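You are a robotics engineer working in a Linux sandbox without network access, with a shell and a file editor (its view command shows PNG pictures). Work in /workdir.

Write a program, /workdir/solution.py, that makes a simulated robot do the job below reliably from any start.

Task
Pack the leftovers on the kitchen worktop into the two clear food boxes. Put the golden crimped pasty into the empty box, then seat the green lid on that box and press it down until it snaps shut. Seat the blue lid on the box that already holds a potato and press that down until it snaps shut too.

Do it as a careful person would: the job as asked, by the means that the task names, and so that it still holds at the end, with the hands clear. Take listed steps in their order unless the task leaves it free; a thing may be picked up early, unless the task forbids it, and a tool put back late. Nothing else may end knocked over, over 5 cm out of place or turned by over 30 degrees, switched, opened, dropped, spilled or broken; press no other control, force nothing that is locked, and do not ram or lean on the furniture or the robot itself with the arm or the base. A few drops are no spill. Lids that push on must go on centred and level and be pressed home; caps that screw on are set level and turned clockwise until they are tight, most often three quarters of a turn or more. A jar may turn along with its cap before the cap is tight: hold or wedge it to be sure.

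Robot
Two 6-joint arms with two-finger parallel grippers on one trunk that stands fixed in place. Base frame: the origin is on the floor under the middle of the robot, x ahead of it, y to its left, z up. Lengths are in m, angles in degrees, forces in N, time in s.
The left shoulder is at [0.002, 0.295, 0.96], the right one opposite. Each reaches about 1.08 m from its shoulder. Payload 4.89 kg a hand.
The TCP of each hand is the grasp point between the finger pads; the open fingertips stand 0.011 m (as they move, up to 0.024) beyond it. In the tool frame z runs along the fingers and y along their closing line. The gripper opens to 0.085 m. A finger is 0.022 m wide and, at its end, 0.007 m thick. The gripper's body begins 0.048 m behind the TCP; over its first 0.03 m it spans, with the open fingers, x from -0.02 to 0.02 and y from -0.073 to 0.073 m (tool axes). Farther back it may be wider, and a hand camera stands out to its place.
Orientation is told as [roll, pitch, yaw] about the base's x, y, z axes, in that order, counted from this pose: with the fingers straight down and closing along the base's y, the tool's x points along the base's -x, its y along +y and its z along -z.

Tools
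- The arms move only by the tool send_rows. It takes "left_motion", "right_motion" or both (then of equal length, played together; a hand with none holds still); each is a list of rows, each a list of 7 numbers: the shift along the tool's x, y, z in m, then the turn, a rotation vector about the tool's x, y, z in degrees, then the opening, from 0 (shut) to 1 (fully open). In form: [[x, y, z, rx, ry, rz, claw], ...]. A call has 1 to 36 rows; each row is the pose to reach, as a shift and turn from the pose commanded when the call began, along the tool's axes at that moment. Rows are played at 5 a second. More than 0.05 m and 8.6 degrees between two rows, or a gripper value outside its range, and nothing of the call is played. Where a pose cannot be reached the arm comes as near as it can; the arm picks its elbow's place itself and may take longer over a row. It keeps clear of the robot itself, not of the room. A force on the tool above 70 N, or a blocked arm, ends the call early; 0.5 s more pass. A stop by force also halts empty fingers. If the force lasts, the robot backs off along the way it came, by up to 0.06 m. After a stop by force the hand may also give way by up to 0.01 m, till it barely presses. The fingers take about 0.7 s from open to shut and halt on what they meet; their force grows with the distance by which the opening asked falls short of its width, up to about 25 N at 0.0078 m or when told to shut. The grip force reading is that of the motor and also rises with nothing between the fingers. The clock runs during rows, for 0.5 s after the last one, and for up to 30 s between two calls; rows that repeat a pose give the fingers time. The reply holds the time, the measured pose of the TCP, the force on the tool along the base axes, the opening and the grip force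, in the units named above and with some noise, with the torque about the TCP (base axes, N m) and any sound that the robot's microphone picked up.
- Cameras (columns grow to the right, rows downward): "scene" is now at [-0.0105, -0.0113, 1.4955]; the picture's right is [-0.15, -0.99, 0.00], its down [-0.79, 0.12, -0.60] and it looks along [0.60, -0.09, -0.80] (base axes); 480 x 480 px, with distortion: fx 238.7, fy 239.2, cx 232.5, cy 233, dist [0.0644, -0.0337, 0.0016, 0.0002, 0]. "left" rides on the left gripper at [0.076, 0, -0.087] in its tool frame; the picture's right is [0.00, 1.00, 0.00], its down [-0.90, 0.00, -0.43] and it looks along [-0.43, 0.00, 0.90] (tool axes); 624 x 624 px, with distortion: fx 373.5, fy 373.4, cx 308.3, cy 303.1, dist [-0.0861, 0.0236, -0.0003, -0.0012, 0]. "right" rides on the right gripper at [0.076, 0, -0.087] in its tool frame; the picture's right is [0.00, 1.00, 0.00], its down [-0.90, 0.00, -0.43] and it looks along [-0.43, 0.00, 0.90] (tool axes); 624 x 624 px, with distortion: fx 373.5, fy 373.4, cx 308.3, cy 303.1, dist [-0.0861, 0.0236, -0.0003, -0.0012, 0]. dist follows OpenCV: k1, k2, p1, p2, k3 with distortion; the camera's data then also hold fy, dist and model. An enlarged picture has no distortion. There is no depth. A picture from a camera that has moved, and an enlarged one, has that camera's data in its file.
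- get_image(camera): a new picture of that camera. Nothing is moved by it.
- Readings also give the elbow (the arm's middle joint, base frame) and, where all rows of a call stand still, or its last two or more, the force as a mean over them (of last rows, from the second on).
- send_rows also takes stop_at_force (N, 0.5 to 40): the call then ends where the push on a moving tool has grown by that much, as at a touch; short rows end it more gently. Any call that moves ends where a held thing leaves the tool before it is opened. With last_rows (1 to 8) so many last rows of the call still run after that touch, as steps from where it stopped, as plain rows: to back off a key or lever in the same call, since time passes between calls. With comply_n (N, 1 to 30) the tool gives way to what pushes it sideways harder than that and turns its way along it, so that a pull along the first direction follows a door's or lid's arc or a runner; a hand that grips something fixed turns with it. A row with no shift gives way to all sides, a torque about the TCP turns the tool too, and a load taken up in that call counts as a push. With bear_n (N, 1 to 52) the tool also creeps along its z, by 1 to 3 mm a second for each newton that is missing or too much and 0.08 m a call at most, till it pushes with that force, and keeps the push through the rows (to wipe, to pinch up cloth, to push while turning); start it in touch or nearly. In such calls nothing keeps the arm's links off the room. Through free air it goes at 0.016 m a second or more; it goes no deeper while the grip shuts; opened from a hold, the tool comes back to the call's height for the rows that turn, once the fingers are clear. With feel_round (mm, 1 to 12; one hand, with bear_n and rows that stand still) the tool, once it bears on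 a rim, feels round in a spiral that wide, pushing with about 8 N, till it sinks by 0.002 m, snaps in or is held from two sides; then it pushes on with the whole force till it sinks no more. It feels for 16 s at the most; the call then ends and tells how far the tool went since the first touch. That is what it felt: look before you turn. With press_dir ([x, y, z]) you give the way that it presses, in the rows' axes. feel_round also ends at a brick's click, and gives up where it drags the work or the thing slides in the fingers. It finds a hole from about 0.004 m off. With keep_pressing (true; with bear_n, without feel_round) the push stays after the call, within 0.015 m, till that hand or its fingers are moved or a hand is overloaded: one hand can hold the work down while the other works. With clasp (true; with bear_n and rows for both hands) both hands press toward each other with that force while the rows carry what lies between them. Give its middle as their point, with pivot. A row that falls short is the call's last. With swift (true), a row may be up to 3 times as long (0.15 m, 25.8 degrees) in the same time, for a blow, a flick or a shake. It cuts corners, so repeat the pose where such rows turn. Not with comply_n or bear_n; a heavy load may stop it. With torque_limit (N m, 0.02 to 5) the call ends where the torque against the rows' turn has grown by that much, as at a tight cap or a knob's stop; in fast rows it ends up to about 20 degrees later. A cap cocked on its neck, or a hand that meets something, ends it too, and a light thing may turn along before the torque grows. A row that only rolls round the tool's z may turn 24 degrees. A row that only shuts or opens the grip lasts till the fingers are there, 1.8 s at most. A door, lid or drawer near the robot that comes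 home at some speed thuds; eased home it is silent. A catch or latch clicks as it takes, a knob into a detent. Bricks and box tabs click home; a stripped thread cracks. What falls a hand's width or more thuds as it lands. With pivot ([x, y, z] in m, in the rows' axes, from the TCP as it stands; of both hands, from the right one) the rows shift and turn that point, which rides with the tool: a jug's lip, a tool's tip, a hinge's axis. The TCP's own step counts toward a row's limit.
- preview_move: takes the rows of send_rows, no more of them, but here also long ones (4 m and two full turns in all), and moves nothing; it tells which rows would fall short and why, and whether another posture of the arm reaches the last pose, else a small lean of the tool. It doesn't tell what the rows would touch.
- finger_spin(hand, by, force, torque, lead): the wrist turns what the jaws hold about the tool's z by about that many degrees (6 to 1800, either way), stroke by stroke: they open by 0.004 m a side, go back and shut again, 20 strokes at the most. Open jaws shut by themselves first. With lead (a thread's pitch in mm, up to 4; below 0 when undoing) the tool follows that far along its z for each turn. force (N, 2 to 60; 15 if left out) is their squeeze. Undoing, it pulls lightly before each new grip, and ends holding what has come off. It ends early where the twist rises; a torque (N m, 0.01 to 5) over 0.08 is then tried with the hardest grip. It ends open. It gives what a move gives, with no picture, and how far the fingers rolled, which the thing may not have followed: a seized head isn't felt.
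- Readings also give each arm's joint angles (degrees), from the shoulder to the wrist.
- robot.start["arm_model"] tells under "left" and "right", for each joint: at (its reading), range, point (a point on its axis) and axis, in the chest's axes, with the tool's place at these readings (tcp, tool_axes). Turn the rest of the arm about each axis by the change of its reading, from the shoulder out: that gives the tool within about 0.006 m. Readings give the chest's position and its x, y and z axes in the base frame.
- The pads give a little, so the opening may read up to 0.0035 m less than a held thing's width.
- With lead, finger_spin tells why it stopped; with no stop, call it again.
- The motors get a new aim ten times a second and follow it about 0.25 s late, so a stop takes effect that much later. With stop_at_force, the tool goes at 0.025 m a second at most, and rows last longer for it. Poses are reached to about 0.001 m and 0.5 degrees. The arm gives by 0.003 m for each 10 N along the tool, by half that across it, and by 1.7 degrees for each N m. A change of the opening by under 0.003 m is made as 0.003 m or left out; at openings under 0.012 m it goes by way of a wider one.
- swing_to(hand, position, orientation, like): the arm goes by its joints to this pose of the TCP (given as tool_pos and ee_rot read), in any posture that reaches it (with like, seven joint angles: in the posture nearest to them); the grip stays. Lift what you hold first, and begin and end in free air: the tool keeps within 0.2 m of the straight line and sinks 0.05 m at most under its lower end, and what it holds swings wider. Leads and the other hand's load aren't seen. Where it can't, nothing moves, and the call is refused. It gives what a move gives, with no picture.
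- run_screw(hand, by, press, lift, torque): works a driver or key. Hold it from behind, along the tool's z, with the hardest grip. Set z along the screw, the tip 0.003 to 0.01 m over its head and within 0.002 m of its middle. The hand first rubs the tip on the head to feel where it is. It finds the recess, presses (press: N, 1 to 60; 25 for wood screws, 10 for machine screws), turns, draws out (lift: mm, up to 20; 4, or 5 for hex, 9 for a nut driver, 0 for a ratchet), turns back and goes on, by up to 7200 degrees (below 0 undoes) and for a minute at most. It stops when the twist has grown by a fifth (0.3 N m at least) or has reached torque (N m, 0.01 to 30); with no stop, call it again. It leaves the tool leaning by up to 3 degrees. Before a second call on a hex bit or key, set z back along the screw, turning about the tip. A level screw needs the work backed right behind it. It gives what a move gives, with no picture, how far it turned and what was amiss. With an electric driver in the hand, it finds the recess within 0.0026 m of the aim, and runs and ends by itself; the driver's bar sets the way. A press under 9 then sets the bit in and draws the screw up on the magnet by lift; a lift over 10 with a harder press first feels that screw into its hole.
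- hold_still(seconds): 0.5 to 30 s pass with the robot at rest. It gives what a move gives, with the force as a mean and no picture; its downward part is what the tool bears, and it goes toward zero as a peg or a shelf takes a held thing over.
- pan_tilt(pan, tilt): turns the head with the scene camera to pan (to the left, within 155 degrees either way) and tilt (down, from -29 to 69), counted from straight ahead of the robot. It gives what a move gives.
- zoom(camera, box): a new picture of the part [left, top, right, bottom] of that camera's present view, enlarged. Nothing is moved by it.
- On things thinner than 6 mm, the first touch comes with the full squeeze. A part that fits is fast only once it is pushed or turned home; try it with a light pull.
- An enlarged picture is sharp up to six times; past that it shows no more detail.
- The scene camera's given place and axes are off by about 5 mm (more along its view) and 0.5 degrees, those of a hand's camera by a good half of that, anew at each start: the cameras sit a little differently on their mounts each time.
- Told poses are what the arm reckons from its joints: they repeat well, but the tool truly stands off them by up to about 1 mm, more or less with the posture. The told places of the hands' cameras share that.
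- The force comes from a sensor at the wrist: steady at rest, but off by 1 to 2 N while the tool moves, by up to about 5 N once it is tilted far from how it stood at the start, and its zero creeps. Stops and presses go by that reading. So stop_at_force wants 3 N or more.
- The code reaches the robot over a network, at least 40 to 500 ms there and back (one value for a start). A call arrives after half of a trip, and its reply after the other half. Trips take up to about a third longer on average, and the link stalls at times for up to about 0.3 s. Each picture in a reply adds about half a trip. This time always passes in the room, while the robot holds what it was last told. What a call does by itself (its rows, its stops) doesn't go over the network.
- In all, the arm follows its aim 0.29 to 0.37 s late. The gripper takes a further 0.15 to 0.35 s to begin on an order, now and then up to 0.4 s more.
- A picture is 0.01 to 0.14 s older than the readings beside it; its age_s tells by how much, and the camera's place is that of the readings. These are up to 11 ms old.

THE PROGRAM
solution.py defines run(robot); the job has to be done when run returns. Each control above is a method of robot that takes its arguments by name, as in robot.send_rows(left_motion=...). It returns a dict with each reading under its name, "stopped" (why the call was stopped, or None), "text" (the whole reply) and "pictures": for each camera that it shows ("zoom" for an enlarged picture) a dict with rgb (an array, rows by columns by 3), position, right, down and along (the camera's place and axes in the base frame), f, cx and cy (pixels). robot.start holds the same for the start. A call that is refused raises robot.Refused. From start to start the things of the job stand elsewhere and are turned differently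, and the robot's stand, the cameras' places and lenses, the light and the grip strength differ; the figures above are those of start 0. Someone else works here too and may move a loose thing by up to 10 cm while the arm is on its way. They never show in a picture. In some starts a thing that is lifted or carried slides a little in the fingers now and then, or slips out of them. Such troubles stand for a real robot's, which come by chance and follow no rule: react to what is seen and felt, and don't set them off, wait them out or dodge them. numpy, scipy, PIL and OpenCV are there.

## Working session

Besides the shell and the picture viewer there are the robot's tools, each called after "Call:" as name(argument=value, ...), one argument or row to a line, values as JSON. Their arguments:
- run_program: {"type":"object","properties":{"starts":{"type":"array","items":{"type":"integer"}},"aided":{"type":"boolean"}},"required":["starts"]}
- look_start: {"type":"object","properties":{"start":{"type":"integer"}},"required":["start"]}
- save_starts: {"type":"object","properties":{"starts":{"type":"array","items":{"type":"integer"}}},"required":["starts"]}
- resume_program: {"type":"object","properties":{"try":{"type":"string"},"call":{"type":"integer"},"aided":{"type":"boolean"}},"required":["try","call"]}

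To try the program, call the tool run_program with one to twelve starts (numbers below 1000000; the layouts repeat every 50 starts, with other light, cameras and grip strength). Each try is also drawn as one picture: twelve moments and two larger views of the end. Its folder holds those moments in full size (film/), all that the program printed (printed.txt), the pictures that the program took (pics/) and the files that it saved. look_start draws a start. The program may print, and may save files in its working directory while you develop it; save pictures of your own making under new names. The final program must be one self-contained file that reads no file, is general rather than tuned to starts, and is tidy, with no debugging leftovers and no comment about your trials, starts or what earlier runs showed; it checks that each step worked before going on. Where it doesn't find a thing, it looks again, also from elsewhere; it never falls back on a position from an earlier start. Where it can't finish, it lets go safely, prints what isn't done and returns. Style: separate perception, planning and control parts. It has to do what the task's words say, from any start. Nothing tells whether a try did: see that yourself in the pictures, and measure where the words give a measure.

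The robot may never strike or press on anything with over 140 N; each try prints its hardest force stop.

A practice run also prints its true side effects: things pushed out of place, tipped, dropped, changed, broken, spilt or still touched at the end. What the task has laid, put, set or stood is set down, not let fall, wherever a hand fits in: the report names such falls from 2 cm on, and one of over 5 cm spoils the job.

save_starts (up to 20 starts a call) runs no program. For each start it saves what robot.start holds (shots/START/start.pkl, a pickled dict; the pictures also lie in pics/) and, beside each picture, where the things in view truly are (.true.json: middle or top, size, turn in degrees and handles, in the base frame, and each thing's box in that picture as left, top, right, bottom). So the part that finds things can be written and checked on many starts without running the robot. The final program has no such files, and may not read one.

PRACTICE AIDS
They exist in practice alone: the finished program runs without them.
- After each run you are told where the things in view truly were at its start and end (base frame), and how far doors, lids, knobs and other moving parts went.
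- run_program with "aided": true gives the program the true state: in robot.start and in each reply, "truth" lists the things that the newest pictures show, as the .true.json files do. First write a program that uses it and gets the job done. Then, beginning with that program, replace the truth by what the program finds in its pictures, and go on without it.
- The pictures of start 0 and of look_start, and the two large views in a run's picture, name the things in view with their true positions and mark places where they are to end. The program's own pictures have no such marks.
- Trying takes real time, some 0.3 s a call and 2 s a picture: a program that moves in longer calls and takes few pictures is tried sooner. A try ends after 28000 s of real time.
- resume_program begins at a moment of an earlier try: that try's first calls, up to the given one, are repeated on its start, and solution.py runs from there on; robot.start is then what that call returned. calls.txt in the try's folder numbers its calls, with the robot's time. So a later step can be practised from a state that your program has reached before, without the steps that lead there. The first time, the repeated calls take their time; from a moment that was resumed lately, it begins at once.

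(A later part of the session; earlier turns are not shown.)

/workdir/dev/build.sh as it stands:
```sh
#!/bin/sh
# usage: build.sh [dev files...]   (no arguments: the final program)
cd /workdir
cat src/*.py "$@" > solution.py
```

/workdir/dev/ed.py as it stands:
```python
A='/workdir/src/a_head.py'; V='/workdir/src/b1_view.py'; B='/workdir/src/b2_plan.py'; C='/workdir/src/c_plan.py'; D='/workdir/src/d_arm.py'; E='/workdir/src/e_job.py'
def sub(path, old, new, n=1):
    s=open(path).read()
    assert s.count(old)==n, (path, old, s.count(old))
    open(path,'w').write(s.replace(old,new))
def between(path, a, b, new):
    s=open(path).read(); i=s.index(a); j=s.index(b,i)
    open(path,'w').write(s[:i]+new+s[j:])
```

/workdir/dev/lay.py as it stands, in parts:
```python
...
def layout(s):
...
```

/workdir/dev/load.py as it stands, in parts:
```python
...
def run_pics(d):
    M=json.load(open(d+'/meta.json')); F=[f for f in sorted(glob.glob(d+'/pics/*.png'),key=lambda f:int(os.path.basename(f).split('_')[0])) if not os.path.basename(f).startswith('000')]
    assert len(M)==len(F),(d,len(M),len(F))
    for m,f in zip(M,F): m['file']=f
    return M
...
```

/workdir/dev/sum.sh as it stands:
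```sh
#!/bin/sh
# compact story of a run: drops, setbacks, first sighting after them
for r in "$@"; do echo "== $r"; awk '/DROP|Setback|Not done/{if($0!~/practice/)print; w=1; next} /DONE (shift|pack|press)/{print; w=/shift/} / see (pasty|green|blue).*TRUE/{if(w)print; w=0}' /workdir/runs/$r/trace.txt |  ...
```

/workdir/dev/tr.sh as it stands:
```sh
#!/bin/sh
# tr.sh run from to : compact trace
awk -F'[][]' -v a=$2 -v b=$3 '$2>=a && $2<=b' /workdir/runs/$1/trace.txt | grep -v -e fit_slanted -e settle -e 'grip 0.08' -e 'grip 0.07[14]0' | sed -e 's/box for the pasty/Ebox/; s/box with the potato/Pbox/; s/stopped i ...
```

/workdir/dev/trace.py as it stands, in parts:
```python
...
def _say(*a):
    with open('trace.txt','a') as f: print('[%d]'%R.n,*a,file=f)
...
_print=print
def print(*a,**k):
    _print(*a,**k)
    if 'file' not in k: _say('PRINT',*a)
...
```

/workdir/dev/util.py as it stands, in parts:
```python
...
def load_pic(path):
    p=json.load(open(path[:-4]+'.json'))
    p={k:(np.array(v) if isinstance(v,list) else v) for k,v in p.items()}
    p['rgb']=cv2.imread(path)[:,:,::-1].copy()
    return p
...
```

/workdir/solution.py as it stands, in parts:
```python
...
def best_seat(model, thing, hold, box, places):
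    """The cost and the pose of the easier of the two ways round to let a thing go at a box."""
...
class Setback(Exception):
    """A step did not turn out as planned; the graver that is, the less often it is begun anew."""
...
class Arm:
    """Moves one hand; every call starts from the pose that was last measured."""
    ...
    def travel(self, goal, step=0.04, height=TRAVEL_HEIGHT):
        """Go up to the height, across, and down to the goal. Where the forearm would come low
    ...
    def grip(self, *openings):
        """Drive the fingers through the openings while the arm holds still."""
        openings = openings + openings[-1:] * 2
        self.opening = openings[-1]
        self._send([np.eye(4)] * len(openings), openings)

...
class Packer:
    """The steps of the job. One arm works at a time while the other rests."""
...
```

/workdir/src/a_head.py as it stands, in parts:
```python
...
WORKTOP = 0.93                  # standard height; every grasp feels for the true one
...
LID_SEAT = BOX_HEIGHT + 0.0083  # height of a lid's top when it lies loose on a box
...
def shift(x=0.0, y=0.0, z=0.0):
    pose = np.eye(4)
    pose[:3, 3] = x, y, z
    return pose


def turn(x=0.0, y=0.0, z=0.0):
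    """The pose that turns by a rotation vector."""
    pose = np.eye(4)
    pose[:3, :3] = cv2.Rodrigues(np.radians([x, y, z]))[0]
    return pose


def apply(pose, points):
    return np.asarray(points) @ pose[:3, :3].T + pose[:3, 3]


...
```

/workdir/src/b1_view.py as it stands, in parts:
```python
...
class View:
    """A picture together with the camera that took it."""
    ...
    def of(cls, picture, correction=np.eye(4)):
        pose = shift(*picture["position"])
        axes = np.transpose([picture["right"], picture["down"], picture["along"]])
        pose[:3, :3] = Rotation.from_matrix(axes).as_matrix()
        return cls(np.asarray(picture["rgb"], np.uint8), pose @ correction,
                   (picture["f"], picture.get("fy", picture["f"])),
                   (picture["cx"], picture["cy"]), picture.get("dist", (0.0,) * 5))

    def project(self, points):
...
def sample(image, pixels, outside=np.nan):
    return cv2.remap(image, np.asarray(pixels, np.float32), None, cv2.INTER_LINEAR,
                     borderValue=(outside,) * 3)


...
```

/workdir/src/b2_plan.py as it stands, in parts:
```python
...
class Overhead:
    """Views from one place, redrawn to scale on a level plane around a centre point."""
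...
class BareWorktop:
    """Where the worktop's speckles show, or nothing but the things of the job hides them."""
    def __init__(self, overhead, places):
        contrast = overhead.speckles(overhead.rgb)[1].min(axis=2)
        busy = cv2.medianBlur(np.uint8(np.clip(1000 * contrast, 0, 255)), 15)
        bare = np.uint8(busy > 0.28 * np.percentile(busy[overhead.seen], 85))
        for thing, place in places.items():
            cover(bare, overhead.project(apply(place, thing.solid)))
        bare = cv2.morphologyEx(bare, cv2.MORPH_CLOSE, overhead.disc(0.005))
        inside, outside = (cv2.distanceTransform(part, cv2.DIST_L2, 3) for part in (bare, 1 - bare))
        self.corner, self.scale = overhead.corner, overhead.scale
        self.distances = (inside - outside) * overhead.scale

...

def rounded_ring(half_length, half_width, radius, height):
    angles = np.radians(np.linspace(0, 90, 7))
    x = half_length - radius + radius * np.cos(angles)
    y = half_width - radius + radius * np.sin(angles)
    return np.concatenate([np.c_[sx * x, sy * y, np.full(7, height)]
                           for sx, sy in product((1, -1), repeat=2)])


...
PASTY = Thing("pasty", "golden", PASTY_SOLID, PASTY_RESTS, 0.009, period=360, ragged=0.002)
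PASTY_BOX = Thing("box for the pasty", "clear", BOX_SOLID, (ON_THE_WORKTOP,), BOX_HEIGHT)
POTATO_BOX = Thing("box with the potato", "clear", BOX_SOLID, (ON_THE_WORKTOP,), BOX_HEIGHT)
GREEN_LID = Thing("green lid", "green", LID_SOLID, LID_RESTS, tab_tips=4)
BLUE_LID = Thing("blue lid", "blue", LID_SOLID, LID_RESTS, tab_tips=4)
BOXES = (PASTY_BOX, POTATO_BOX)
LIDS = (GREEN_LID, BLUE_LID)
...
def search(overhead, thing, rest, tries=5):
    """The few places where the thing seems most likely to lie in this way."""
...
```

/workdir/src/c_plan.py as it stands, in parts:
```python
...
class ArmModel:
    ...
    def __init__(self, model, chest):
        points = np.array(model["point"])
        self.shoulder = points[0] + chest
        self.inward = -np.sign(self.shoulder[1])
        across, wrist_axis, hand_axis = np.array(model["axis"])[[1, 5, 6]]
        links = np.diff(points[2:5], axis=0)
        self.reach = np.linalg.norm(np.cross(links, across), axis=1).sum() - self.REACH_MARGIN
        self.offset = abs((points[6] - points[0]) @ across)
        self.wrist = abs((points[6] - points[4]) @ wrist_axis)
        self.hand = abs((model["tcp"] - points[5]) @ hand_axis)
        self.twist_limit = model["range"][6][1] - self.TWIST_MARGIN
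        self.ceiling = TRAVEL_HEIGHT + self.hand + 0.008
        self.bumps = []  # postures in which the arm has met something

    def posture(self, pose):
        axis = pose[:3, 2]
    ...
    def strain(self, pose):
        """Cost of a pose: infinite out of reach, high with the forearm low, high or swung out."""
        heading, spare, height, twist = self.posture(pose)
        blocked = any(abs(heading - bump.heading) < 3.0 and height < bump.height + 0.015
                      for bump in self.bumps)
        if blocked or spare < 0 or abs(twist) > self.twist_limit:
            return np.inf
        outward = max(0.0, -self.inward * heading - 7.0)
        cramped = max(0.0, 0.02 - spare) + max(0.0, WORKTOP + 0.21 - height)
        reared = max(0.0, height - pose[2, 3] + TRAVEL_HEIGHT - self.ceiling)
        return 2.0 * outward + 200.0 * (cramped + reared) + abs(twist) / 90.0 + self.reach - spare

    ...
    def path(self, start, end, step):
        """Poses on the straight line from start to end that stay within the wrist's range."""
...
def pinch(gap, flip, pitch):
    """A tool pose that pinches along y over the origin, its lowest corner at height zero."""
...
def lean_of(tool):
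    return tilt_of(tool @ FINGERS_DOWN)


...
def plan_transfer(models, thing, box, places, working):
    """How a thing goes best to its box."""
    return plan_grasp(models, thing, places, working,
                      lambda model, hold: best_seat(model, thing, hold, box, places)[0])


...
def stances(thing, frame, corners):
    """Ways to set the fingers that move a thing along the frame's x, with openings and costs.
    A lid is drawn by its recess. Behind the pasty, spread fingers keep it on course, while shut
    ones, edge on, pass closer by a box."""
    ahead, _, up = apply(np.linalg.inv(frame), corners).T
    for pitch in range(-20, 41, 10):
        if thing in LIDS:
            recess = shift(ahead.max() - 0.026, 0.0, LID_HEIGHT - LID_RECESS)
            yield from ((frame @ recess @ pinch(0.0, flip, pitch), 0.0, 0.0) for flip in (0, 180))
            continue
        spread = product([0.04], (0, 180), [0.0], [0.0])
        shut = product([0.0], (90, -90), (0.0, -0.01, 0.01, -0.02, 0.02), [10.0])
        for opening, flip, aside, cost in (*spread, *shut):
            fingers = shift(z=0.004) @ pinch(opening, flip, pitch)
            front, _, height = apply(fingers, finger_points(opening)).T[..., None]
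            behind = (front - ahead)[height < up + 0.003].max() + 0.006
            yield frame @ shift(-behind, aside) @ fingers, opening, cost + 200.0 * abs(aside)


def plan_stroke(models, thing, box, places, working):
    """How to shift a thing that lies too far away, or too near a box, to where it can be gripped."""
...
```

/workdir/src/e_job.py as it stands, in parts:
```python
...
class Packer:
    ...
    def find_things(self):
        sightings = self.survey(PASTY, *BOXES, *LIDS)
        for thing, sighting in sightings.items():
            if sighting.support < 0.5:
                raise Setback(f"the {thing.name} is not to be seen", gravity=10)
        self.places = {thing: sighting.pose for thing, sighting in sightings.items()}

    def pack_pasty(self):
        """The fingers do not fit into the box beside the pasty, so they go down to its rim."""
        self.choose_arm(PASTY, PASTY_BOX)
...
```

```bash
cd /workdir
python3 - <<'E'
import sys; sys.path.insert(0,'dev')
from ed import *
between(B,"        self.corner, self.scale = overhead.corner, overhead.scale\n","def rounded_ring(",'''        self.overhead, self.distances = overhead, (inside - outside) * overhead.scale

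    def margin(self, points):
        """How far points keep from clutter and edges, going by the ground under or behind them."""
        under = (points[:, :2] - self.overhead.corner) / self.overhead.scale
        return sample(self.distances, [under, self.overhead.project(points)], -0.1).max(axis=0).min()


''')
sub(C,"        self.bumps = []  # postures in which the arm has met something\n","        self.bumps = []      # postures in which the arm has met something\n        self.worktop = None  # its bare part, once that has been seen\n")
sub(C,'''        cramped = max(0.0, 0.02 - spare) + max(0.0, WORKTOP + 0.21 - height)
''','''        low = max(0.0, WORKTOP + 0.21 - height)
        if low and self.worktop:
            wrist = shift(*self.shoulder[:2], height) @ turn(z=heading) @ shift(self.reach - spare)
            underside = apply(wrist, [(-back, 0.0, -0.05) for back in (0.0, 0.05, 0.1, 0.15)])
            low *= 1.0 + 50.0 * max(0.0, 0.05 - self.worktop.margin(underside))
        cramped = max(0.0, 0.02 - spare) + low
''')
sub(C,'''        spread = product([0.04], (0, 180), [0.0], [0.0])
        shut = product([0.0], (90, -90), (0.0, -0.01, 0.01, -0.02, 0.02), [10.0])
        for opening, flip, aside, cost in (*spread, *shut):
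            fingers = shift(z=0.004) @ pinch(opening, flip, pitch)
''','''        spread = product([0.04], (0, 180), [0], [0.0], [0.0])
        edge_on = product([0.0], (90, -90), [0], (0.0, -0.01, 0.01, -0.02, 0.02), [10.0])
        tipped = product([0.0], (0, 180), (-30, -20, 20, 30), [0.0], [12.0])
        for opening, flip, roll, aside, cost in (*spread, *edge_on, *tipped):
            fingers = shift(z=0.004 + 0.0001 * abs(roll)) @ turn(x=roll) @ pinch(opening, flip, pitch)
''')
sub(C,'''while shut
    ones, edge on, pass closer by a box."""''','''while shut
    ones pass closer by a box when edge on, and take the forearm aside when tipped sideways."""''')
sub(E,'''        self.places = {thing: sighting.pose for thing, sighting in sightings.items()}
''','''        self.places = {thing: sighting.pose for thing, sighting in sightings.items()}
        for model in self.models.values():
            model.worktop = self.worktop
''')
E
cat > dev/t31.py <<'E'
from lay import *
import time,re
def worktop(run):
    M=run_pics('/workdir/runs/'+run)
    o=Overhead([View.of(load_pic(m['file'])) for m in M[:3]],(0.72,0,WORKTOP+.02),(.52,.65),.0015)
    Q={}
    for l,th in zip([l for l in open(f'/workdir/runs/{run}/trace.txt') if ' see ' in l],(PASTY,*BOXES,*LIDS)):
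        g=re.search(r'\[(\S+) (\S+) (\S+) y(\S+) t',l); Q[th]=shift(*[float(g[i]) for i in(1,2,3)])@turn(z=float(g[4]))
    return BareWorktop(o,Q)
if __name__=='__main__':
    ms,P,R,st=layout(13); w=worktop('047_start13')
    for m in ms.values(): m.worktop=w
    print('pan',apply(R,(.18,-.54,0)))
    for dx in (0,.03,.06):
        p=dict(P); p[PASTY]=shift(-dx)@P[PASTY]
        t=time.time(); k=plan_stroke(ms,PASTY,PASTY_BOX,p,'right'); print(k.side,k.cost,k.opening,lean_of(k.start),k.way,np.round(ms[k.side].posture(k.start),3),np.round(ms[k.side].posture(shift(*k.way)@k.start),3),time.time()-t)
    P[GREEN_LID]=P[PASTY_BOX]@shift(z=LID_SEAT)
    k=plan_transfer(ms,BLUE_LID,POTATO_BOX,P,'right'); print(k.cost,k.side)
    k=plan_stroke(ms,BLUE_LID,POTATO_BOX,P,'right'); print(k.side,k.cost,k.opening,lean_of(k.start),k.way)
E
cd dev; python3 t31.py
```

```text
pan [ 0.72 -0.42  0.93]
right 52.8300204450992 0.0 27.99089071778283 [-0.09  0.08  0.  ] [ -1.83   0.01   1.13 135.91] [  3.81   0.09   1.13 130.94] 6.940252780914307
right 30.982414605455222 0.04 29.999999999999993 [-0.06 -0.07  0.  ] [  -2.56    0.01    1.14 -133.53] [  -7.45    0.07    1.14 -128.49] 9.49774956703186
right 21.3208497419279 0.04 19.999999999999993 [-0.03 -0.01  0.  ] [   0.11    0.02    1.15 -163.12] [  -0.53    0.05    1.15 -162.52] 11.125882625579834
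inf 
left 74.97987958956872 0.0 40.00000000000001 [-0.03  0.03  0.  ]
```

```bash
cd /workdir && cat > dev/cap.py <<'E'
# ---- dev: cap on simulated time
class TimeUp(BaseException): pass
_send0=Arm._send
def _send1(self,*a,**k):
    if self.reply.get('t',0)>CAP: raise TimeUp()
    return _send0(self,*a,**k)
Arm._send=_send1
_run3=run
def run(robot):
    try: _run3(robot)
    except TimeUp: _print('TIME UP'); _say('TIME UP')
CAP=560
E
cat > dev/e12.py <<'E'
# ---- dev: blue lid only, with practice drops askew on the rim and over the edge
_bring=Packer.bring_over; _pack=Packer.pack_pasty; _close=Packer.close_box; _back=Packer.put_back
far=lambda s:s.places[POTATO_BOX][0,3]>.8
Packer.pack_pasty=lambda s:_pack(s) if far(s) else None
Packer.close_box=lambda s,l,b:_close(s,l,b) if far(s) or l is BLUE_LID else None
Packer.put_back=lambda s,l,b:_back(s,l,b) if far(s) or l is BLUE_LID else None
def bring(self,box):
    arm,load=self.arm,self.load
    if TODO and not far(self):
        off,up=TODO.pop(0)
        cost,seat=best_seat(arm.model,load.thing,load.hold,box,self.places)
        p=shift(x=off,y=RNG.uniform(-.004,.004),z=up)@seat@load.hold
        arm.travel(p)
        arm.grip(arm.gap+.012)
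        _say('DROP offset %.3f up %.3f'%(off,up))
        raise Setback('practice drop')
    return _bring(self,box)
Packer.bring_over=bring
_run2=run
def print(*a,**k):
    if 'file' in k: _print(*a,**k)
    else:
        _say('PRINT',*a)
        if a[0]=='Not done:' or 'leant' in str(a): _print(*a)
def run(robot):
    global TODO,RNG
    RNG=np.random.default_rng(int(robot.start['pictures']['scene']['rgb'].sum()))
    TODO=[(-RNG.uniform(.014,.028),.015),(RNG.uniform(.015,.03),.02),(RNG.uniform(.03,.043),.02),(.066,.06)]
    _run2(robot)
E
dev/build.sh dev/rec.py dev/trace.py dev/e12.py dev/cap.py; python3 -c "import ast;ast.parse(open('solution.py').read())"
```

```text
(no output)
```

Call:
run_program(
  starts=[13,20,22,23,24,25],
  aided=true,
)

```text
start 13: the program ran to its end; ended at 563 s after 212 calls; force stops 0; side effects: food box/cap is still touched; picture: runs/050_start13/film.png
truly, at the start (base frame, m): pasty middle [1.017, -0.273, 0.947], turned -102.0 degrees; food box middle [0.874, -0.082, 0.96], turned -132.0 degrees; food box middle [0.943, 0.098, 0.96], turned -132.0 degrees; cooker front left knob middle [0.263, -0.543, 0.857], turned to 180.0 degrees (shut 180.0, open 0.0); cooker back left knob middle [0.194, -0.62, 0.857], turned to 180.0 degrees (shut 180.0, open 0.0)
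truly, at the end (base frame, m): pasty middle [0.848, -0.162, 0.966], turned -129.0 degrees; food box middle [0.848, -0.161, 0.96], turned -131.0 degrees; food box middle [0.943, 0.098, 0.96], turned -132.0 degrees; lid middle [1.012, 0.25, 0.948], turned -132.0 degrees; baking potato middle [0.943, 0.098, 0.959], turned -132.0 degrees; baking potato middle [1.231, 0.135, 0.954], turned -132.0 degrees; top north units drawer middle [1.06, -0.012, 0.805], slid to 0.0 (shut 0.0, open 0.475); pressure cooker stop button middle [1.409, 0.303, 0.995], slid to -0.0 (shut 0.0, open 0.003); second north units drawer middle [1.06, -0.012, 0.655], slid to 0.0 (shut 0.0, open 0.475); pressure cooker start button middle [1.416, 0.358, 0.995], slid to -0.0 (shut 0.0, open 0.003)
truly, parts that move: cooker front left knob turns from 180 (shut) to 0 (open) degrees: 180 at the start, 180 to 180 on the way, 180 at the end; cooker back left knob turns from 180 (shut) to 0 (open) degrees: 180 at the start, 180 to 180 on the way, 180 at the end; top north units drawer slides from 0 (shut) to 475 (open) mm: 0 at the start, 0 to 0 on the way, 0 at the end; dial turns from 0 (shut) to 355 (open) degrees: 0 at the start, 0 to 0 on the way, 0 at the end; second north units drawer slides from 0 (shut) to 475 (open) mm: 0 at the start, 0 to 0 on the way, 0 at the end; pressure cooker lid catch slides from 0 (shut) to 20 (open) mm: 0 at the start, 0 to 0 on the way, 0 at the end; pressure cooker stop button slides from 0 (shut) to 3 (open) mm: -0 at the start, -0 to -0 on the way, -0 at the end; pressure cooker start button slides from 0 (shut) to 3 (open) mm: -0 at the start, -0 to -0 on the way, -0 at the end
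TIME UP

start 20: the program ran to its end; ended at 435 s after 182 calls; force stops 0; side effects: none; picture: runs/050_start20/film.png
truly, at the start (base frame, m): pasty middle [0.74, 0.003, 0.947], turned -149.0 degrees; food box middle [0.597, -0.01, 0.96], turned -88.0 degrees; food box middle [0.521, 0.168, 0.96], turned -88.0 degrees; baking potato middle [0.521, 0.168, 0.959], turned -88.0 degrees; lid middle [0.526, 0.338, 0.948], turned -88.0 degrees; lid middle [0.522, -0.172, 0.948], turned -88.0 degrees; baking potato middle [0.704, 0.394, 0.954], turned -88.0 degrees
truly, at the end (base frame, m): pasty middle [0.74, 0.003, 0.947], turned -149.0 degrees; food box middle [0.597, -0.01, 0.96], turned -88.0 degrees; food box middle [0.514, 0.168, 0.96], turned -89.0 degrees
truly, parts that move: top north units drawer slides from 0 (shut) to 475 (open) mm: 0 at the start, 0 to 0 on the way, 0 at the end; dial turns from 0 (shut) to 355 (open) degrees: 0 at the start, 0 to 0 on the way, 0 at the end; second north units drawer slides from 0 (shut) to 475 (open) mm: 0 at the start, 0 to 0 on the way, 0 at the end; pressure cooker stop button slides from 0 (shut) to 3 (open) mm: -0 at the start, -0 to -0 on the way, -0 at the end; pressure cooker lid catch slides from 0 (shut) to 20 (open) mm: 0 at the start, 0 to 0 on the way, 0 at the end; pressure cooker start button slides from 0 (shut) to 3 (open) mm: -0 at the start, -0 to -0 on the way, -0 at the end
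Not done: shut the box with the potato with the blue lid
Not done: leave the box for the pasty in its place
Not done: leave the box with the potato in its place

start 22: the program ran to its end; ended at 233 s after 139 calls; force stops 0; side effects: food box/cap on the floor; picture: runs/050_start22/film.png
truly, at the start (base frame, m): pasty middle [0.637, 0.077, 0.947], turned -107.0 degrees; food box middle [0.633, -0.191, 0.96], turned 60.0 degrees; food box middle [0.491, 0.1, 0.96], turned -97.0 degrees; baking potato middle [0.491, 0.1, 0.959], turned -97.0 degrees; lid middle [0.442, -0.237, 0.948], turned -97.0 degrees; lid middle [0.521, 0.268, 0.948], turned -97.0 degrees; saucepan lid middle [0.615, -0.456, 1.045], turned -157.0 degrees; saucepan middle [0.539, -0.489, 0.979], turned -157.0 degrees
truly, at the end (base frame, m): pasty middle [0.637, 0.077, 0.947], turned -107.0 degrees; food box middle [0.673, -0.138, 0.96], turned 59.0 degrees; food box middle [0.491, 0.1, 0.96], turned -97.0 degrees; third cooker-side wall cupboard cupboard door middle [0.692, -0.283, 1.678], turned to 0.0 degrees (shut 0.0, open 94.0)
truly, parts that move: third cooker-side wall cupboard cupboard door turns from 0 (shut) to 94 (open) degrees: 0 at the start, 0 to 0 on the way, 0 at the end; top north units drawer slides from 0 (shut) to 475 (open) mm: 0 at the start, 0 to 0 on the way, 0 at the end; dial turns from 0 (shut) to 355 (open) degrees: 0 at the start, 0 to 0 on the way, 0 at the end; second north units drawer slides from 0 (shut) to 475 (open) mm: 0 at the start, 0 to 0 on the way, -0 at the end; pressure cooker stop button slides from 0 (shut) to 3 (open) mm: -0 at the start, -0 to -0 on the way, -0 at the end; pressure cooker lid catch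 slides from 0 (shut) to 20 (open) mm: 0 at the start, 0 to 0 on the way, 0 at the end; pressure cooker start button slides from 0 (shut) to 3 (open) mm: -0 at the start, -0 to -0 on the way, -0 at the end
Not done: shut the box with the potato with the blue lid
Not done: leave the box for the pasty in its place
Not done: leave the box with the potato in its place

start 23: the program ran to its end; ended at 393 s after 155 calls; force stops 0; side effects: none; picture: runs/050_start23/film.png
truly, at the start (base frame, m): pasty middle [0.702, 0.14, 0.947], turned 162.0 degrees; food box middle [0.636, -0.156, 0.96], turned 70.0 degrees; food box middle [0.488, 0.131, 0.96], turned -96.0 degrees; baking potato middle [0.488, 0.131, 0.959], turned -96.0 degrees; lid middle [0.445, -0.207, 0.948], turned -96.0 degrees; lid middle [0.515, 0.299, 0.948], turned -96.0 degrees
truly, at the end (base frame, m): pasty middle [0.702, 0.14, 0.947], turned 162.0 degrees; food box middle [0.636, -0.156, 0.96], turned 70.0 degrees; food box middle [0.493, 0.13, 0.96], turned -96.0 degrees; third cooker-side wall cupboard cupboard door middle [0.696, -0.249, 1.678], turned to 0.0 degrees (shut 0.0, open 94.0); second cooker-side wall cupboard cupboard door middle [0.73, 0.096, 1.678], turned to 0.0 degrees (shut 0.0, open 94.0)
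truly, parts that move: second cooker-side wall cupboard cupboard door turns from 0 (shut) to 94 (open) degrees: 0 at the start, 0 to 0 on the way, 0 at the end; third cooker-side wall cupboard cupboard door turns from 0 (shut) to 94 (open) degrees: 0 at the start, 0 to 0 on the way, 0 at the end; top north units drawer slides from 0 (shut) to 475 (open) mm: 0 at the start, 0 to 0 on the way, 0 at the end; dial turns from 0 (shut) to 355 (open) degrees: 0 at the start, 0 to 0 on the way, 0 at the end; second north units drawer slides from 0 (shut) to 475 (open) mm: 0 at the start, 0 to 0 on the way, 0 at the end; pressure cooker stop button slides from 0 (shut) to 3 (open) mm: -0 at the start, -0 to -0 on the way, -0 at the end; pressure cooker lid catch slides from 0 (shut) to 20 (open) mm: 0 at the start, 0 to 0 on the way, 0 at the end; pressure cooker start button slides from 0 (shut) to 3 (open) mm: -0 at the start, -0 to -0 on the way, -0 at the end

start 24: the program ran to its end; ended at 305 s after 146 calls; force stops 0; side effects: food box/cap on the floor; picture: runs/050_start24/film.png
truly, at the start (base frame, m): pasty middle [0.709, 0.131, 0.947], turned 117.0 degrees; food box middle [0.745, -0.153, 0.96], turned -33.0 degrees; food box middle [0.501, 0.06, 0.96], turned -95.0 degrees; baking potato middle [0.501, 0.06, 0.959], turned -95.0 degrees; lid middle [0.527, 0.228, 0.948], turned -95.0 degrees; baking potato middle [0.711, 0.261, 0.954], turned -95.0 degrees; lid middle [0.459, -0.278, 0.948], turned -95.0 degrees
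truly, at the end (base frame, m): pasty middle [0.709, 0.131, 0.947], turned 117.0 degrees; food box middle [0.745, -0.153, 0.96], turned -33.0 degrees; food box middle [0.501, 0.06, 0.96], turned -95.0 degrees; third cooker-side wall cupboard cupboard door middle [0.71, -0.318, 1.678], turned to 0.0 degrees (shut 0.0, open 94.0)
truly, parts that move: third cooker-side wall cupboard cupboard door turns from 0 (shut) to 94 (open) degrees: 0 at the start, 0 to 0 on the way, 0 at the end; top north units drawer slides from 0 (shut) to 475 (open) mm: 0 at the start, 0 to 0 on the way, 0 at the end; dial turns from 0 (shut) to 355 (open) degrees: 0 at the start, 0 to 0 on the way, 0 at the end; second north units drawer slides from 0 (shut) to 475 (open) mm: 0 at the start, 0 to 0 on the way, 0 at the end; pressure cooker stop button slides from 0 (shut) to 3 (open) mm: -0 at the start, -0 to -0 on the way, -0 at the end; pressure cooker lid catch slides from 0 (shut) to 20 (open) mm: 0 at the start, 0 to 0 on the way, 0 at the end; pressure cooker start button slides from 0 (shut) to 3 (open) mm: -0 at the start, -0 to -0 on the way, -0 at the end; pressure cooker lid claw slides from 0 (shut) to 20 (open) mm: 0 at the start, 0 to 0 on the way, 0 at the end
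Not done: shut the box with the potato with the blue lid
Not done: leave the box for the pasty in its place
Not done: leave the box with the potato in its place

start 25: the program ran to its end; ended at 242 s after 141 calls; force stops 0; side effects: food box/cap on the floor; picture: runs/050_start25/film.png
truly, at the start (base frame, m): pasty middle [0.858, -0.083, 0.947], turned 14.0 degrees; food box middle [0.525, -0.111, 0.96], turned 162.0 degrees; food box middle [0.503, 0.054, 0.96], turned -94.0 degrees; lid middle [0.471, -0.285, 0.948], turned -94.0 degrees; baking potato middle [0.503, 0.054, 0.959], turned -94.0 degrees; lid middle [0.523, 0.223, 0.948], turned -94.0 degrees; saucepan lid middle [0.655, -0.496, 1.045], turned -154.0 degrees
truly, at the end (base frame, m): pasty middle [0.858, -0.083, 0.947], turned 14.0 degrees; food box middle [0.525, -0.111, 0.96], turned 162.0 degrees; food box middle [0.503, 0.054, 0.96], turned -94.0 degrees; third cooker-side wall cupboard cupboard door middle [0.723, -0.318, 1.678], turned to 0.0 degrees (shut 0.0, open 94.0)
truly, parts that move: third cooker-side wall cupboard cupboard door turns from 0 (shut) to 94 (open) degrees: 0 at the start, 0 to 0 on the way, 0 at the end; top north units drawer slides from 0 (shut) to 475 (open) mm: 0 at the start, 0 to 0 on the way, 0 at the end; dial turns from 0 (shut) to 355 (open) degrees: 0 at the start, 0 to 0 on the way, 0 at the end; second north units drawer slides from 0 (shut) to 475 (open) mm: 0 at the start, 0 to 0 on the way, 0 at the end; pressure cooker stop button slides from 0 (shut) to 3 (open) mm: -0 at the start, -0 to -0 on the way, -0 at the end; pressure cooker lid catch slides from 0 (shut) to 20 (open) mm: 0 at the start, 0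 to 0 on the way, 0 at the end; pressure cooker start button slides from 0 (shut) to 3 (open) mm: -0 at the start, -0 to -0 on the way, -0 at the end
Not done: shut the box with the potato with the blue lid
Not done: leave the box for the pasty in its place
Not done: leave the box with the potato in its place
```

```bash
cd /workdir; sed -i 's/DONE (shift|pack|press)/DONE (shift|pack|press|turn)|TIME/; s#w=/shift/#w=/shift|turn/#' dev/sum.sh; N=22 dev/sum.sh $(ls runs | grep ^050)
```

```text
== 050_start13
[34] DONE shift_free right lean 28
[37] see pasty 0.97/1.00 [0.9300 y-99.6 t0.0] TRUE [0.95, -0.208, 0.947] y-99.0 t0
[62] DONE pack_pasty right lean 1
[74] the fingers missed the lid's rim
[81] see green lid 0.94/1.00 [0.9570 y50.0 t0.0] TRUE [0.719, -0.157, 0.948] y-130.0 t0
[91]  3 (right hand): the held thing left the tool
[95] see green lid 0.95/1.00 [0.9570 y48.3 t0.0] TRUE [0.711, -0.149, 0.948] y-132.0 t0
[104]  6 (right hand): the held thing left the tool
[111] see green lid 0.95/1.00 [0.9570 y49.4 t0.0] TRUE [0.704, -0.142, 0.948] y-131.0 t0
[118]  6 (right hand): the held thing left the tool
[125] see green lid 0.94/1.00 [0.9570 y49.2 t0.0] TRUE [0.702, -0.14, 0.948] y-131.0 t0
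[165] DONE press_lid right lean 1
[190] DONE shift_free left lean 40
[193] see blue lid 0.88/0.97 [0.9570 y48.4 t0.0] TRUE [1.035, 0.243, 0.948] y-132.0 t0
[203]  4 (left hand): the held thing left the tool
[207] see blue lid 0.50/0.52 [0.9570 y48.0 t0.0] TRUE [1.012, 0.25, 0.948] y-132.0 t0
[212] TIME UP
== 050_start20
[43]  6 (left hand): the held thing left the tool
[50] see blue lid 0.92/1.00 [0.9570 y91.3 t0.0] TRUE [0.515, 0.339, 0.948] y-89.0 t0
[58]  9 (left hand): the held thing left the tool
[63] see blue lid 0.88/1.00 [1.0090 y88.5 t14.7] TRUE [0.503, 0.174, 1.001] y-92.0 t15
[71] the fingers missed the lid's rim
[75] see blue lid 0.86/1.00 [1.0097 y88.0 t14.2] TRUE [0.506, 0.175, 1.001] y-93.0 t14
[83] the fingers missed the lid's rim
[87] see blue lid 0.86/1.00 [1.0066 y86.3 t11.8] TRUE [0.511, 0.179, 1.0] y-94.0 t10
[99] DROP offset 0.016 up 0.020
[103] see blue lid 0.89/1.00 [1.0022 y91.5 t11.2] TRUE [0.537, 0.169, 0.995] y91.0 t12
[113] DROP offset 0.041 up 0.020
[117] see blue lid 0.84/1.00 [0.9780 y92.0 t47.3] TRUE [0.58, 0.17, 0.972] y92.0 t48
[125]  5 (left hand): the held thing left the tool
[129] see blue lid 0.97/1.00 [0.9781 y91.8 t47.4] TRUE [0.579, 0.17, 0.972] y92.0 t48
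[133] the fingers did not come down where they should
[138] see blue lid 0.85/1.00 [0.9779 y92.0 t48.1] TRUE [0.577, 0.168, 0.972] y92.0 t49
[144] the fingers did not come down where they should
[149] see blue lid 0.94/1.00 [0.9785 y91.4 t48.5] TRUE [0.576, 0.171, 0.973] y92.0 t50
[154] the fingers did not come down where they should
[159] see blue lid 0.99/1.00 [0.9777 y91.5 t48.0] TRUE [0.575, 0.169, 0.972] y92.0 t49
[164] the fingers did not come down where they should
[169] see blue lid 0.90/1.00 [0.9776 y91.6 t48.4] TRUE [0.574, 0.168, 0.972] y91.0 t49
== 050_start22
[28] DROP offset -0.026 up 0.015
[32] see blue lid 0.05/0.11 [0.9300 y0.0 t180.0] TRUE [0.442, -0.237, 0.948] y-97.0 t0
[65] the blue lid is not to be found
[68] see blue lid 0.05/0.11 [0.9300 y0.0 t180.0] TRUE [0.442, -0.237, 0.948] y-97.0 t0
[101] the blue lid is not to be found
[104] see blue lid 0.05/0.11 [0.9300 y0.0 t180.0] TRUE [0.442, -0.237, 0.948] y-97.0 t0
[137] the blue lid is not to be found
[139] PRINT Not done: shut the box with the potato with the blue lid
[139] PRINT Not done: leave the box for the pasty in its place
[139] PRINT Not done: leave the box with the potato in its place
== 050_start23
[29]  7 (right hand): the held thing left the tool
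[33] see blue lid 1.00/1.00 [0.9917 y81.4 t22.4] TRUE [0.502, 0.231, 0.98] y-99.0 t23
[40] the fingers missed the lid's rim
[45] see blue lid 1.00/1.00 [0.9899 y81.4 t22.7] TRUE [0.502, 0.231, 0.98] y-99.0 t23
[55]  7 (right hand): the held thing left the tool
[59] see blue lid 1.00/1.00 [0.9784 y87.0 t44.8] TRUE [0.555, 0.128, 0.971] y-93.0 t46
[81] DROP offset 0.040 up 0.020
[85] see blue lid 1.00/1.00 [0.9770 y88.5 t45.4] TRUE [0.553, 0.131, 0.971] y-92.0 t46
[94]  8 (left hand): the held thing left the tool
[100] see blue lid 1.00/1.00 [0.9570 y109.0 t0.0] TRUE [0.598, 0.137, 0.948] y-71.0 t0
[112] DROP offset 0.066 up 0.060
[116] see blue lid 1.00/1.00 [0.9767 y86.7 t45.1] TRUE [0.552, 0.128, 0.971] y87.0 t46
[153] DONE press_lid left lean 0
== 050_start24
[27]  8 (right hand): the held thing left the tool
[31] see blue lid 0.01/0.94 [0.9570 y157.0 t0.0] TRUE [0.459, -0.278, 0.948] y-95.0 t0
[68] the blue lid is not to be found
[71] see blue lid 0.01/0.92 [0.9570 y157.2 t0.0] TRUE [0.459, -0.278, 0.948] y-95.0 t0
[104] the blue lid is not to be found
[107] see blue lid 0.01/0.88 [0.9300 y0.0 t180.0] TRUE [0.459, -0.278, 0.948] y-95.0 t0
[144] the blue lid is not to be found
[146] PRINT Not done: shut the box with the potato with the blue lid
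[146] PRINT Not done: leave the box for the pasty in its place
[146] PRINT Not done: leave the box with the potato in its place
== 050_start25
[30] DROP offset -0.018 up 0.015
[34] see blue lid 0.03/0.06 [0.9570 y122.5 t0.0] TRUE [0.471, -0.285, 0.948] y-94.0 t0
[67] the blue lid is not to be found
[70] see blue lid 0.03/0.17 [0.9570 y107.4 t0.0] TRUE [0.471, -0.285, 0.948] y-94.0 t0
[103] the blue lid is not to be found
[106] see blue lid 0.03/0.27 [0.9570 y54.9 t0.0] TRUE [0.471, -0.285, 0.948] y-94.0 t0
[139] the blue lid is not to be found
[141] PRINT Not done: shut the box with the potato with the blue lid
[141] PRINT Not done: leave the box for the pasty in its place
[141] PRINT Not done: leave the box with the potato in its place
```

```bash
cd /workdir && dev/tr.sh 050_start20 60 98 | grep -v 'DONE set\|grip 0.01'; dev/tr.sh 050_start20 115 156| grep -v 'grip 0.0[134]'; echo; dev/tr.sh 050_start23 30 70| grep -v 'DONE set\|grip 0.01'; echo; grep -E '^\[(2[89]|30)\]' runs/050_start25/trace.txt;  grep -E '^\[(2[789])\]' runs/050_start22/trace.txt; echo;  dev/tr.sh 050_start13 64 76
```

```text
[63] see blue lid 0.88/1.00 [0.5001 0.1752 1.0090 y88.5 t14.7] TRUE [0.503, 0.174, 1.001] y-92.0 t15
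[65] feel False [0.  0.6 0.2] z 1.0629 gap 0.0304 g 0.1
[67] feel True [-0.8 -0.   5.4] z 1.0362 gap 0.0299 g 0.1
[71] grip 0.0000 z 1.0376 gap 0.0000 g 22.8
[71] PRINT Setback: the fingers missed the lid's rim
[75] see blue lid 0.86/1.00 [0.5026 0.1760 1.0097 y88.0 t14.2] TRUE [0.506, 0.175, 1.001] y-93.0 t14
[77] feel False [-0.   0.4 -0.1] z 1.0630 gap 0.0296 g 0.1
[79] feel True [-1.3 -0.3  4.9] z 1.0360 gap 0.0296 g 0.2
[83] grip 0.0000 z 1.0368 gap 0.0000 g 17.5
[83] PRINT Setback: the fingers missed the lid's rim
[87] see blue lid 0.86/1.00 [0.5092 0.1808 1.0066 y86.3 t11.8] TRUE [0.511, 0.179, 1.0] y-94.0 t10
[89] feel False [-1.2  0.5  0.3] z 1.0587 gap 0.0299 g 0.0
[91] feel True [-0.6  1.4  8.2] z 1.0343 gap 0.0299 g 0.1
[95] grip 0.0000 z 1.0355 gap 0.0121 g 27.8
[97] DONE pick_up left lean 6
[117] see blue lid 0.84/1.00 [0.5867 0.1696 0.9780 y92.0 t47.3] TRUE [0.58, 0.17, 0.972] y92.0 t48
[119] feel False [-0.3 -0.4  0.2] z 1.0410 gap 0.0304 g 0.1
[120] feel False [-0.3  0.5 -0.3] z 1.0232 gap 0.0304 g 0.0
[124] grip 0.0000 z 1.0241 gap 0.0121 g 17.4
[125] PRINT   [125] STOP  5 (left hand): the held thing left the tool
[125] PRINT Setback:  5 (left hand): the held thing left the tool
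[126] DONE set_down left lean 47
[129] see blue lid 0.97/1.00 [0.5856 0.1696 0.9781 y91.8 t47.4] TRUE [0.579, 0.17, 0.972] y92.0 t48
[131] feel False [ 0.1 -0.5 -0.4] z 1.0023 gap 0.0000 g 23.1
[133] feel True [ 0.6 -0.4 31.7] z 1.0014 gap 0.0000 g 20.1
[133] PRINT Setback: the fingers did not come down where they should
[135] DONE set_down left lean 0
[138] see blue lid 0.85/1.00 [0.5841 0.1683 0.9779 y92.0 t48.1] TRUE [0.577, 0.168, 0.972] y92.0 t49
[140] feel False [ 0.1 -0.1  0.4] z 1.0031 gap 0.0000 g 18.2
[144] feel True [ 0.4 -0.  32. ] z 1.0017 gap 0.0000 g 18.0
[144] PRINT Setback: the fingers did not come down where they should
[146] DONE set_down left lean 0
[149] see blue lid 0.94/1.00 [0.5824 0.1710 0.9785 y91.4 t48.5] TRUE [0.576, 0.171, 0.973] y92.0 t50
[151] feel False [ 0.6 -0.3  0.5] z 1.0032 gap 0.0000 g 18.2
[154] feel True [ 0.1 -0.1 32.7] z 1.0024 gap 0.0000 g 17.8
[154] PRINT Setback: the fingers did not come down where they should
[156] DONE set_down left lean 0

[33] see blue lid 1.00/1.00 [0.5004 0.2343 0.9917 y81.4 t22.4] TRUE [0.502, 0.231, 0.98] y-99.0 t23
[35] feel False [-0.1  0.3 -0.2] z 1.0365 gap 0.0304 g 0.1
[36] feel False [-0.1 -0.3  0.2] z 1.0133 gap 0.0304 g 0.1
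[40] grip 0.0000 z 1.0138 gap 0.0000 g 22.9
[40] PRINT Setback: the fingers missed the lid's rim
[45] see blue lid 1.00/1.00 [0.5012 0.2350 0.9899 y81.4 t22.7] TRUE [0.502, 0.231, 0.98] y-99.0 t23
[47] feel False [0.7 0.6 0.1] z 1.0344 gap 0.0304 g 0.2
[48] feel False [ 0.3 -0.5  0.1] z 1.0109 gap 0.0304 g 0.1
[52] grip 0.0000 z 1.0109 gap 0.0120 g 17.4
[54] DONE pick_up right lean 18
[55] PRINT   [55] STOP  7 (right hand): the held thing left the tool
[55] PRINT Setback:  7 (right hand): the held thing left the tool
[59] see blue lid 1.00/1.00 [0.5613 0.1275 0.9784 y87.0 t44.8] TRUE [0.555, 0.128, 0.971] y-93.0 t46

[28] DONE pick_up right lean 0
[30] PRINT   [30] heard thud
[30] grip 0.0240 z 1.0357 gap 0.0244 g 0.1 F [ 0.4 -0.5  1. ]
[30] DROP offset -0.018 up 0.015
[30] PRINT Setback: practice drop
[28] PRINT   [28] heard thud
[28] grip 0.0241 z 1.0356 gap 0.0240 g 0.0 F [ 0.4 -0.3  0.1]
[28] DROP offset -0.026 up 0.015
[28] PRINT Setback: practice drop
[29] grip 0.0360 z 1.0356 gap 0.0360 g 0.0 F [ 0.1 -0.1  0.4]
[29] DONE set_down right lean 0

[64] see Ebox 0.97/1.00 [0.8452 -0.1580 y48.8] TRUE [0.845, -0.158, 0.96] y-131.0 t0
[66] see green lid 0.94/1.00 [0.7078 -0.1482 0.9570 y47.9] TRUE [0.708, -0.148, 0.948] y-132.0 t0
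[68] feel False [ 0.4  0.2 -0.1] z 1.0021 gap 0.0300 g 0.1
[70] feel True [ 0.4 -0.1  7.1] z 0.9763 gap 0.0300 g 0.1
[74] grip 0.0000 z 0.9783 gap 0.0000 g 25.8
[74] PRINT Setback: the fingers missed the lid's rim
[75] grip 0.0120 z 0.9784 gap 0.0126 g 0.1
[76] DONE set_down right lean 1
```

```bash
cd /workdir && cat > dev/pic.py <<'E'
import json,glob,cv2,sys,numpy as np
def pic(run,call):
    m=json.load(open(f'/workdir/runs/{run}/meta.json')); fs=sorted([f for f in glob.glob(f'/workdir/runs/{run}/pics/*.png') if '/000_' not in f],key=lambda f:int(f.split('/')[-1].split('_')[0]))
    i=[x['call'] for x in m].index(int(call)); return cv2.resize(cv2.imread(fs[i]),(420,420))
I=[pic(*a.split(':')) for a in sys.argv[1:]]; I+=[I[0]*0]*(-len(I)%3)
cv2.imwrite('/tmp/m.png',np.vstack([np.hstack(I[i:i+3]) for i in range(0,len(I),3)]))
E
python3 dev/pic.py 050_start20:63 050_start20:129 050_start23:33
```

```text
(no output)
```

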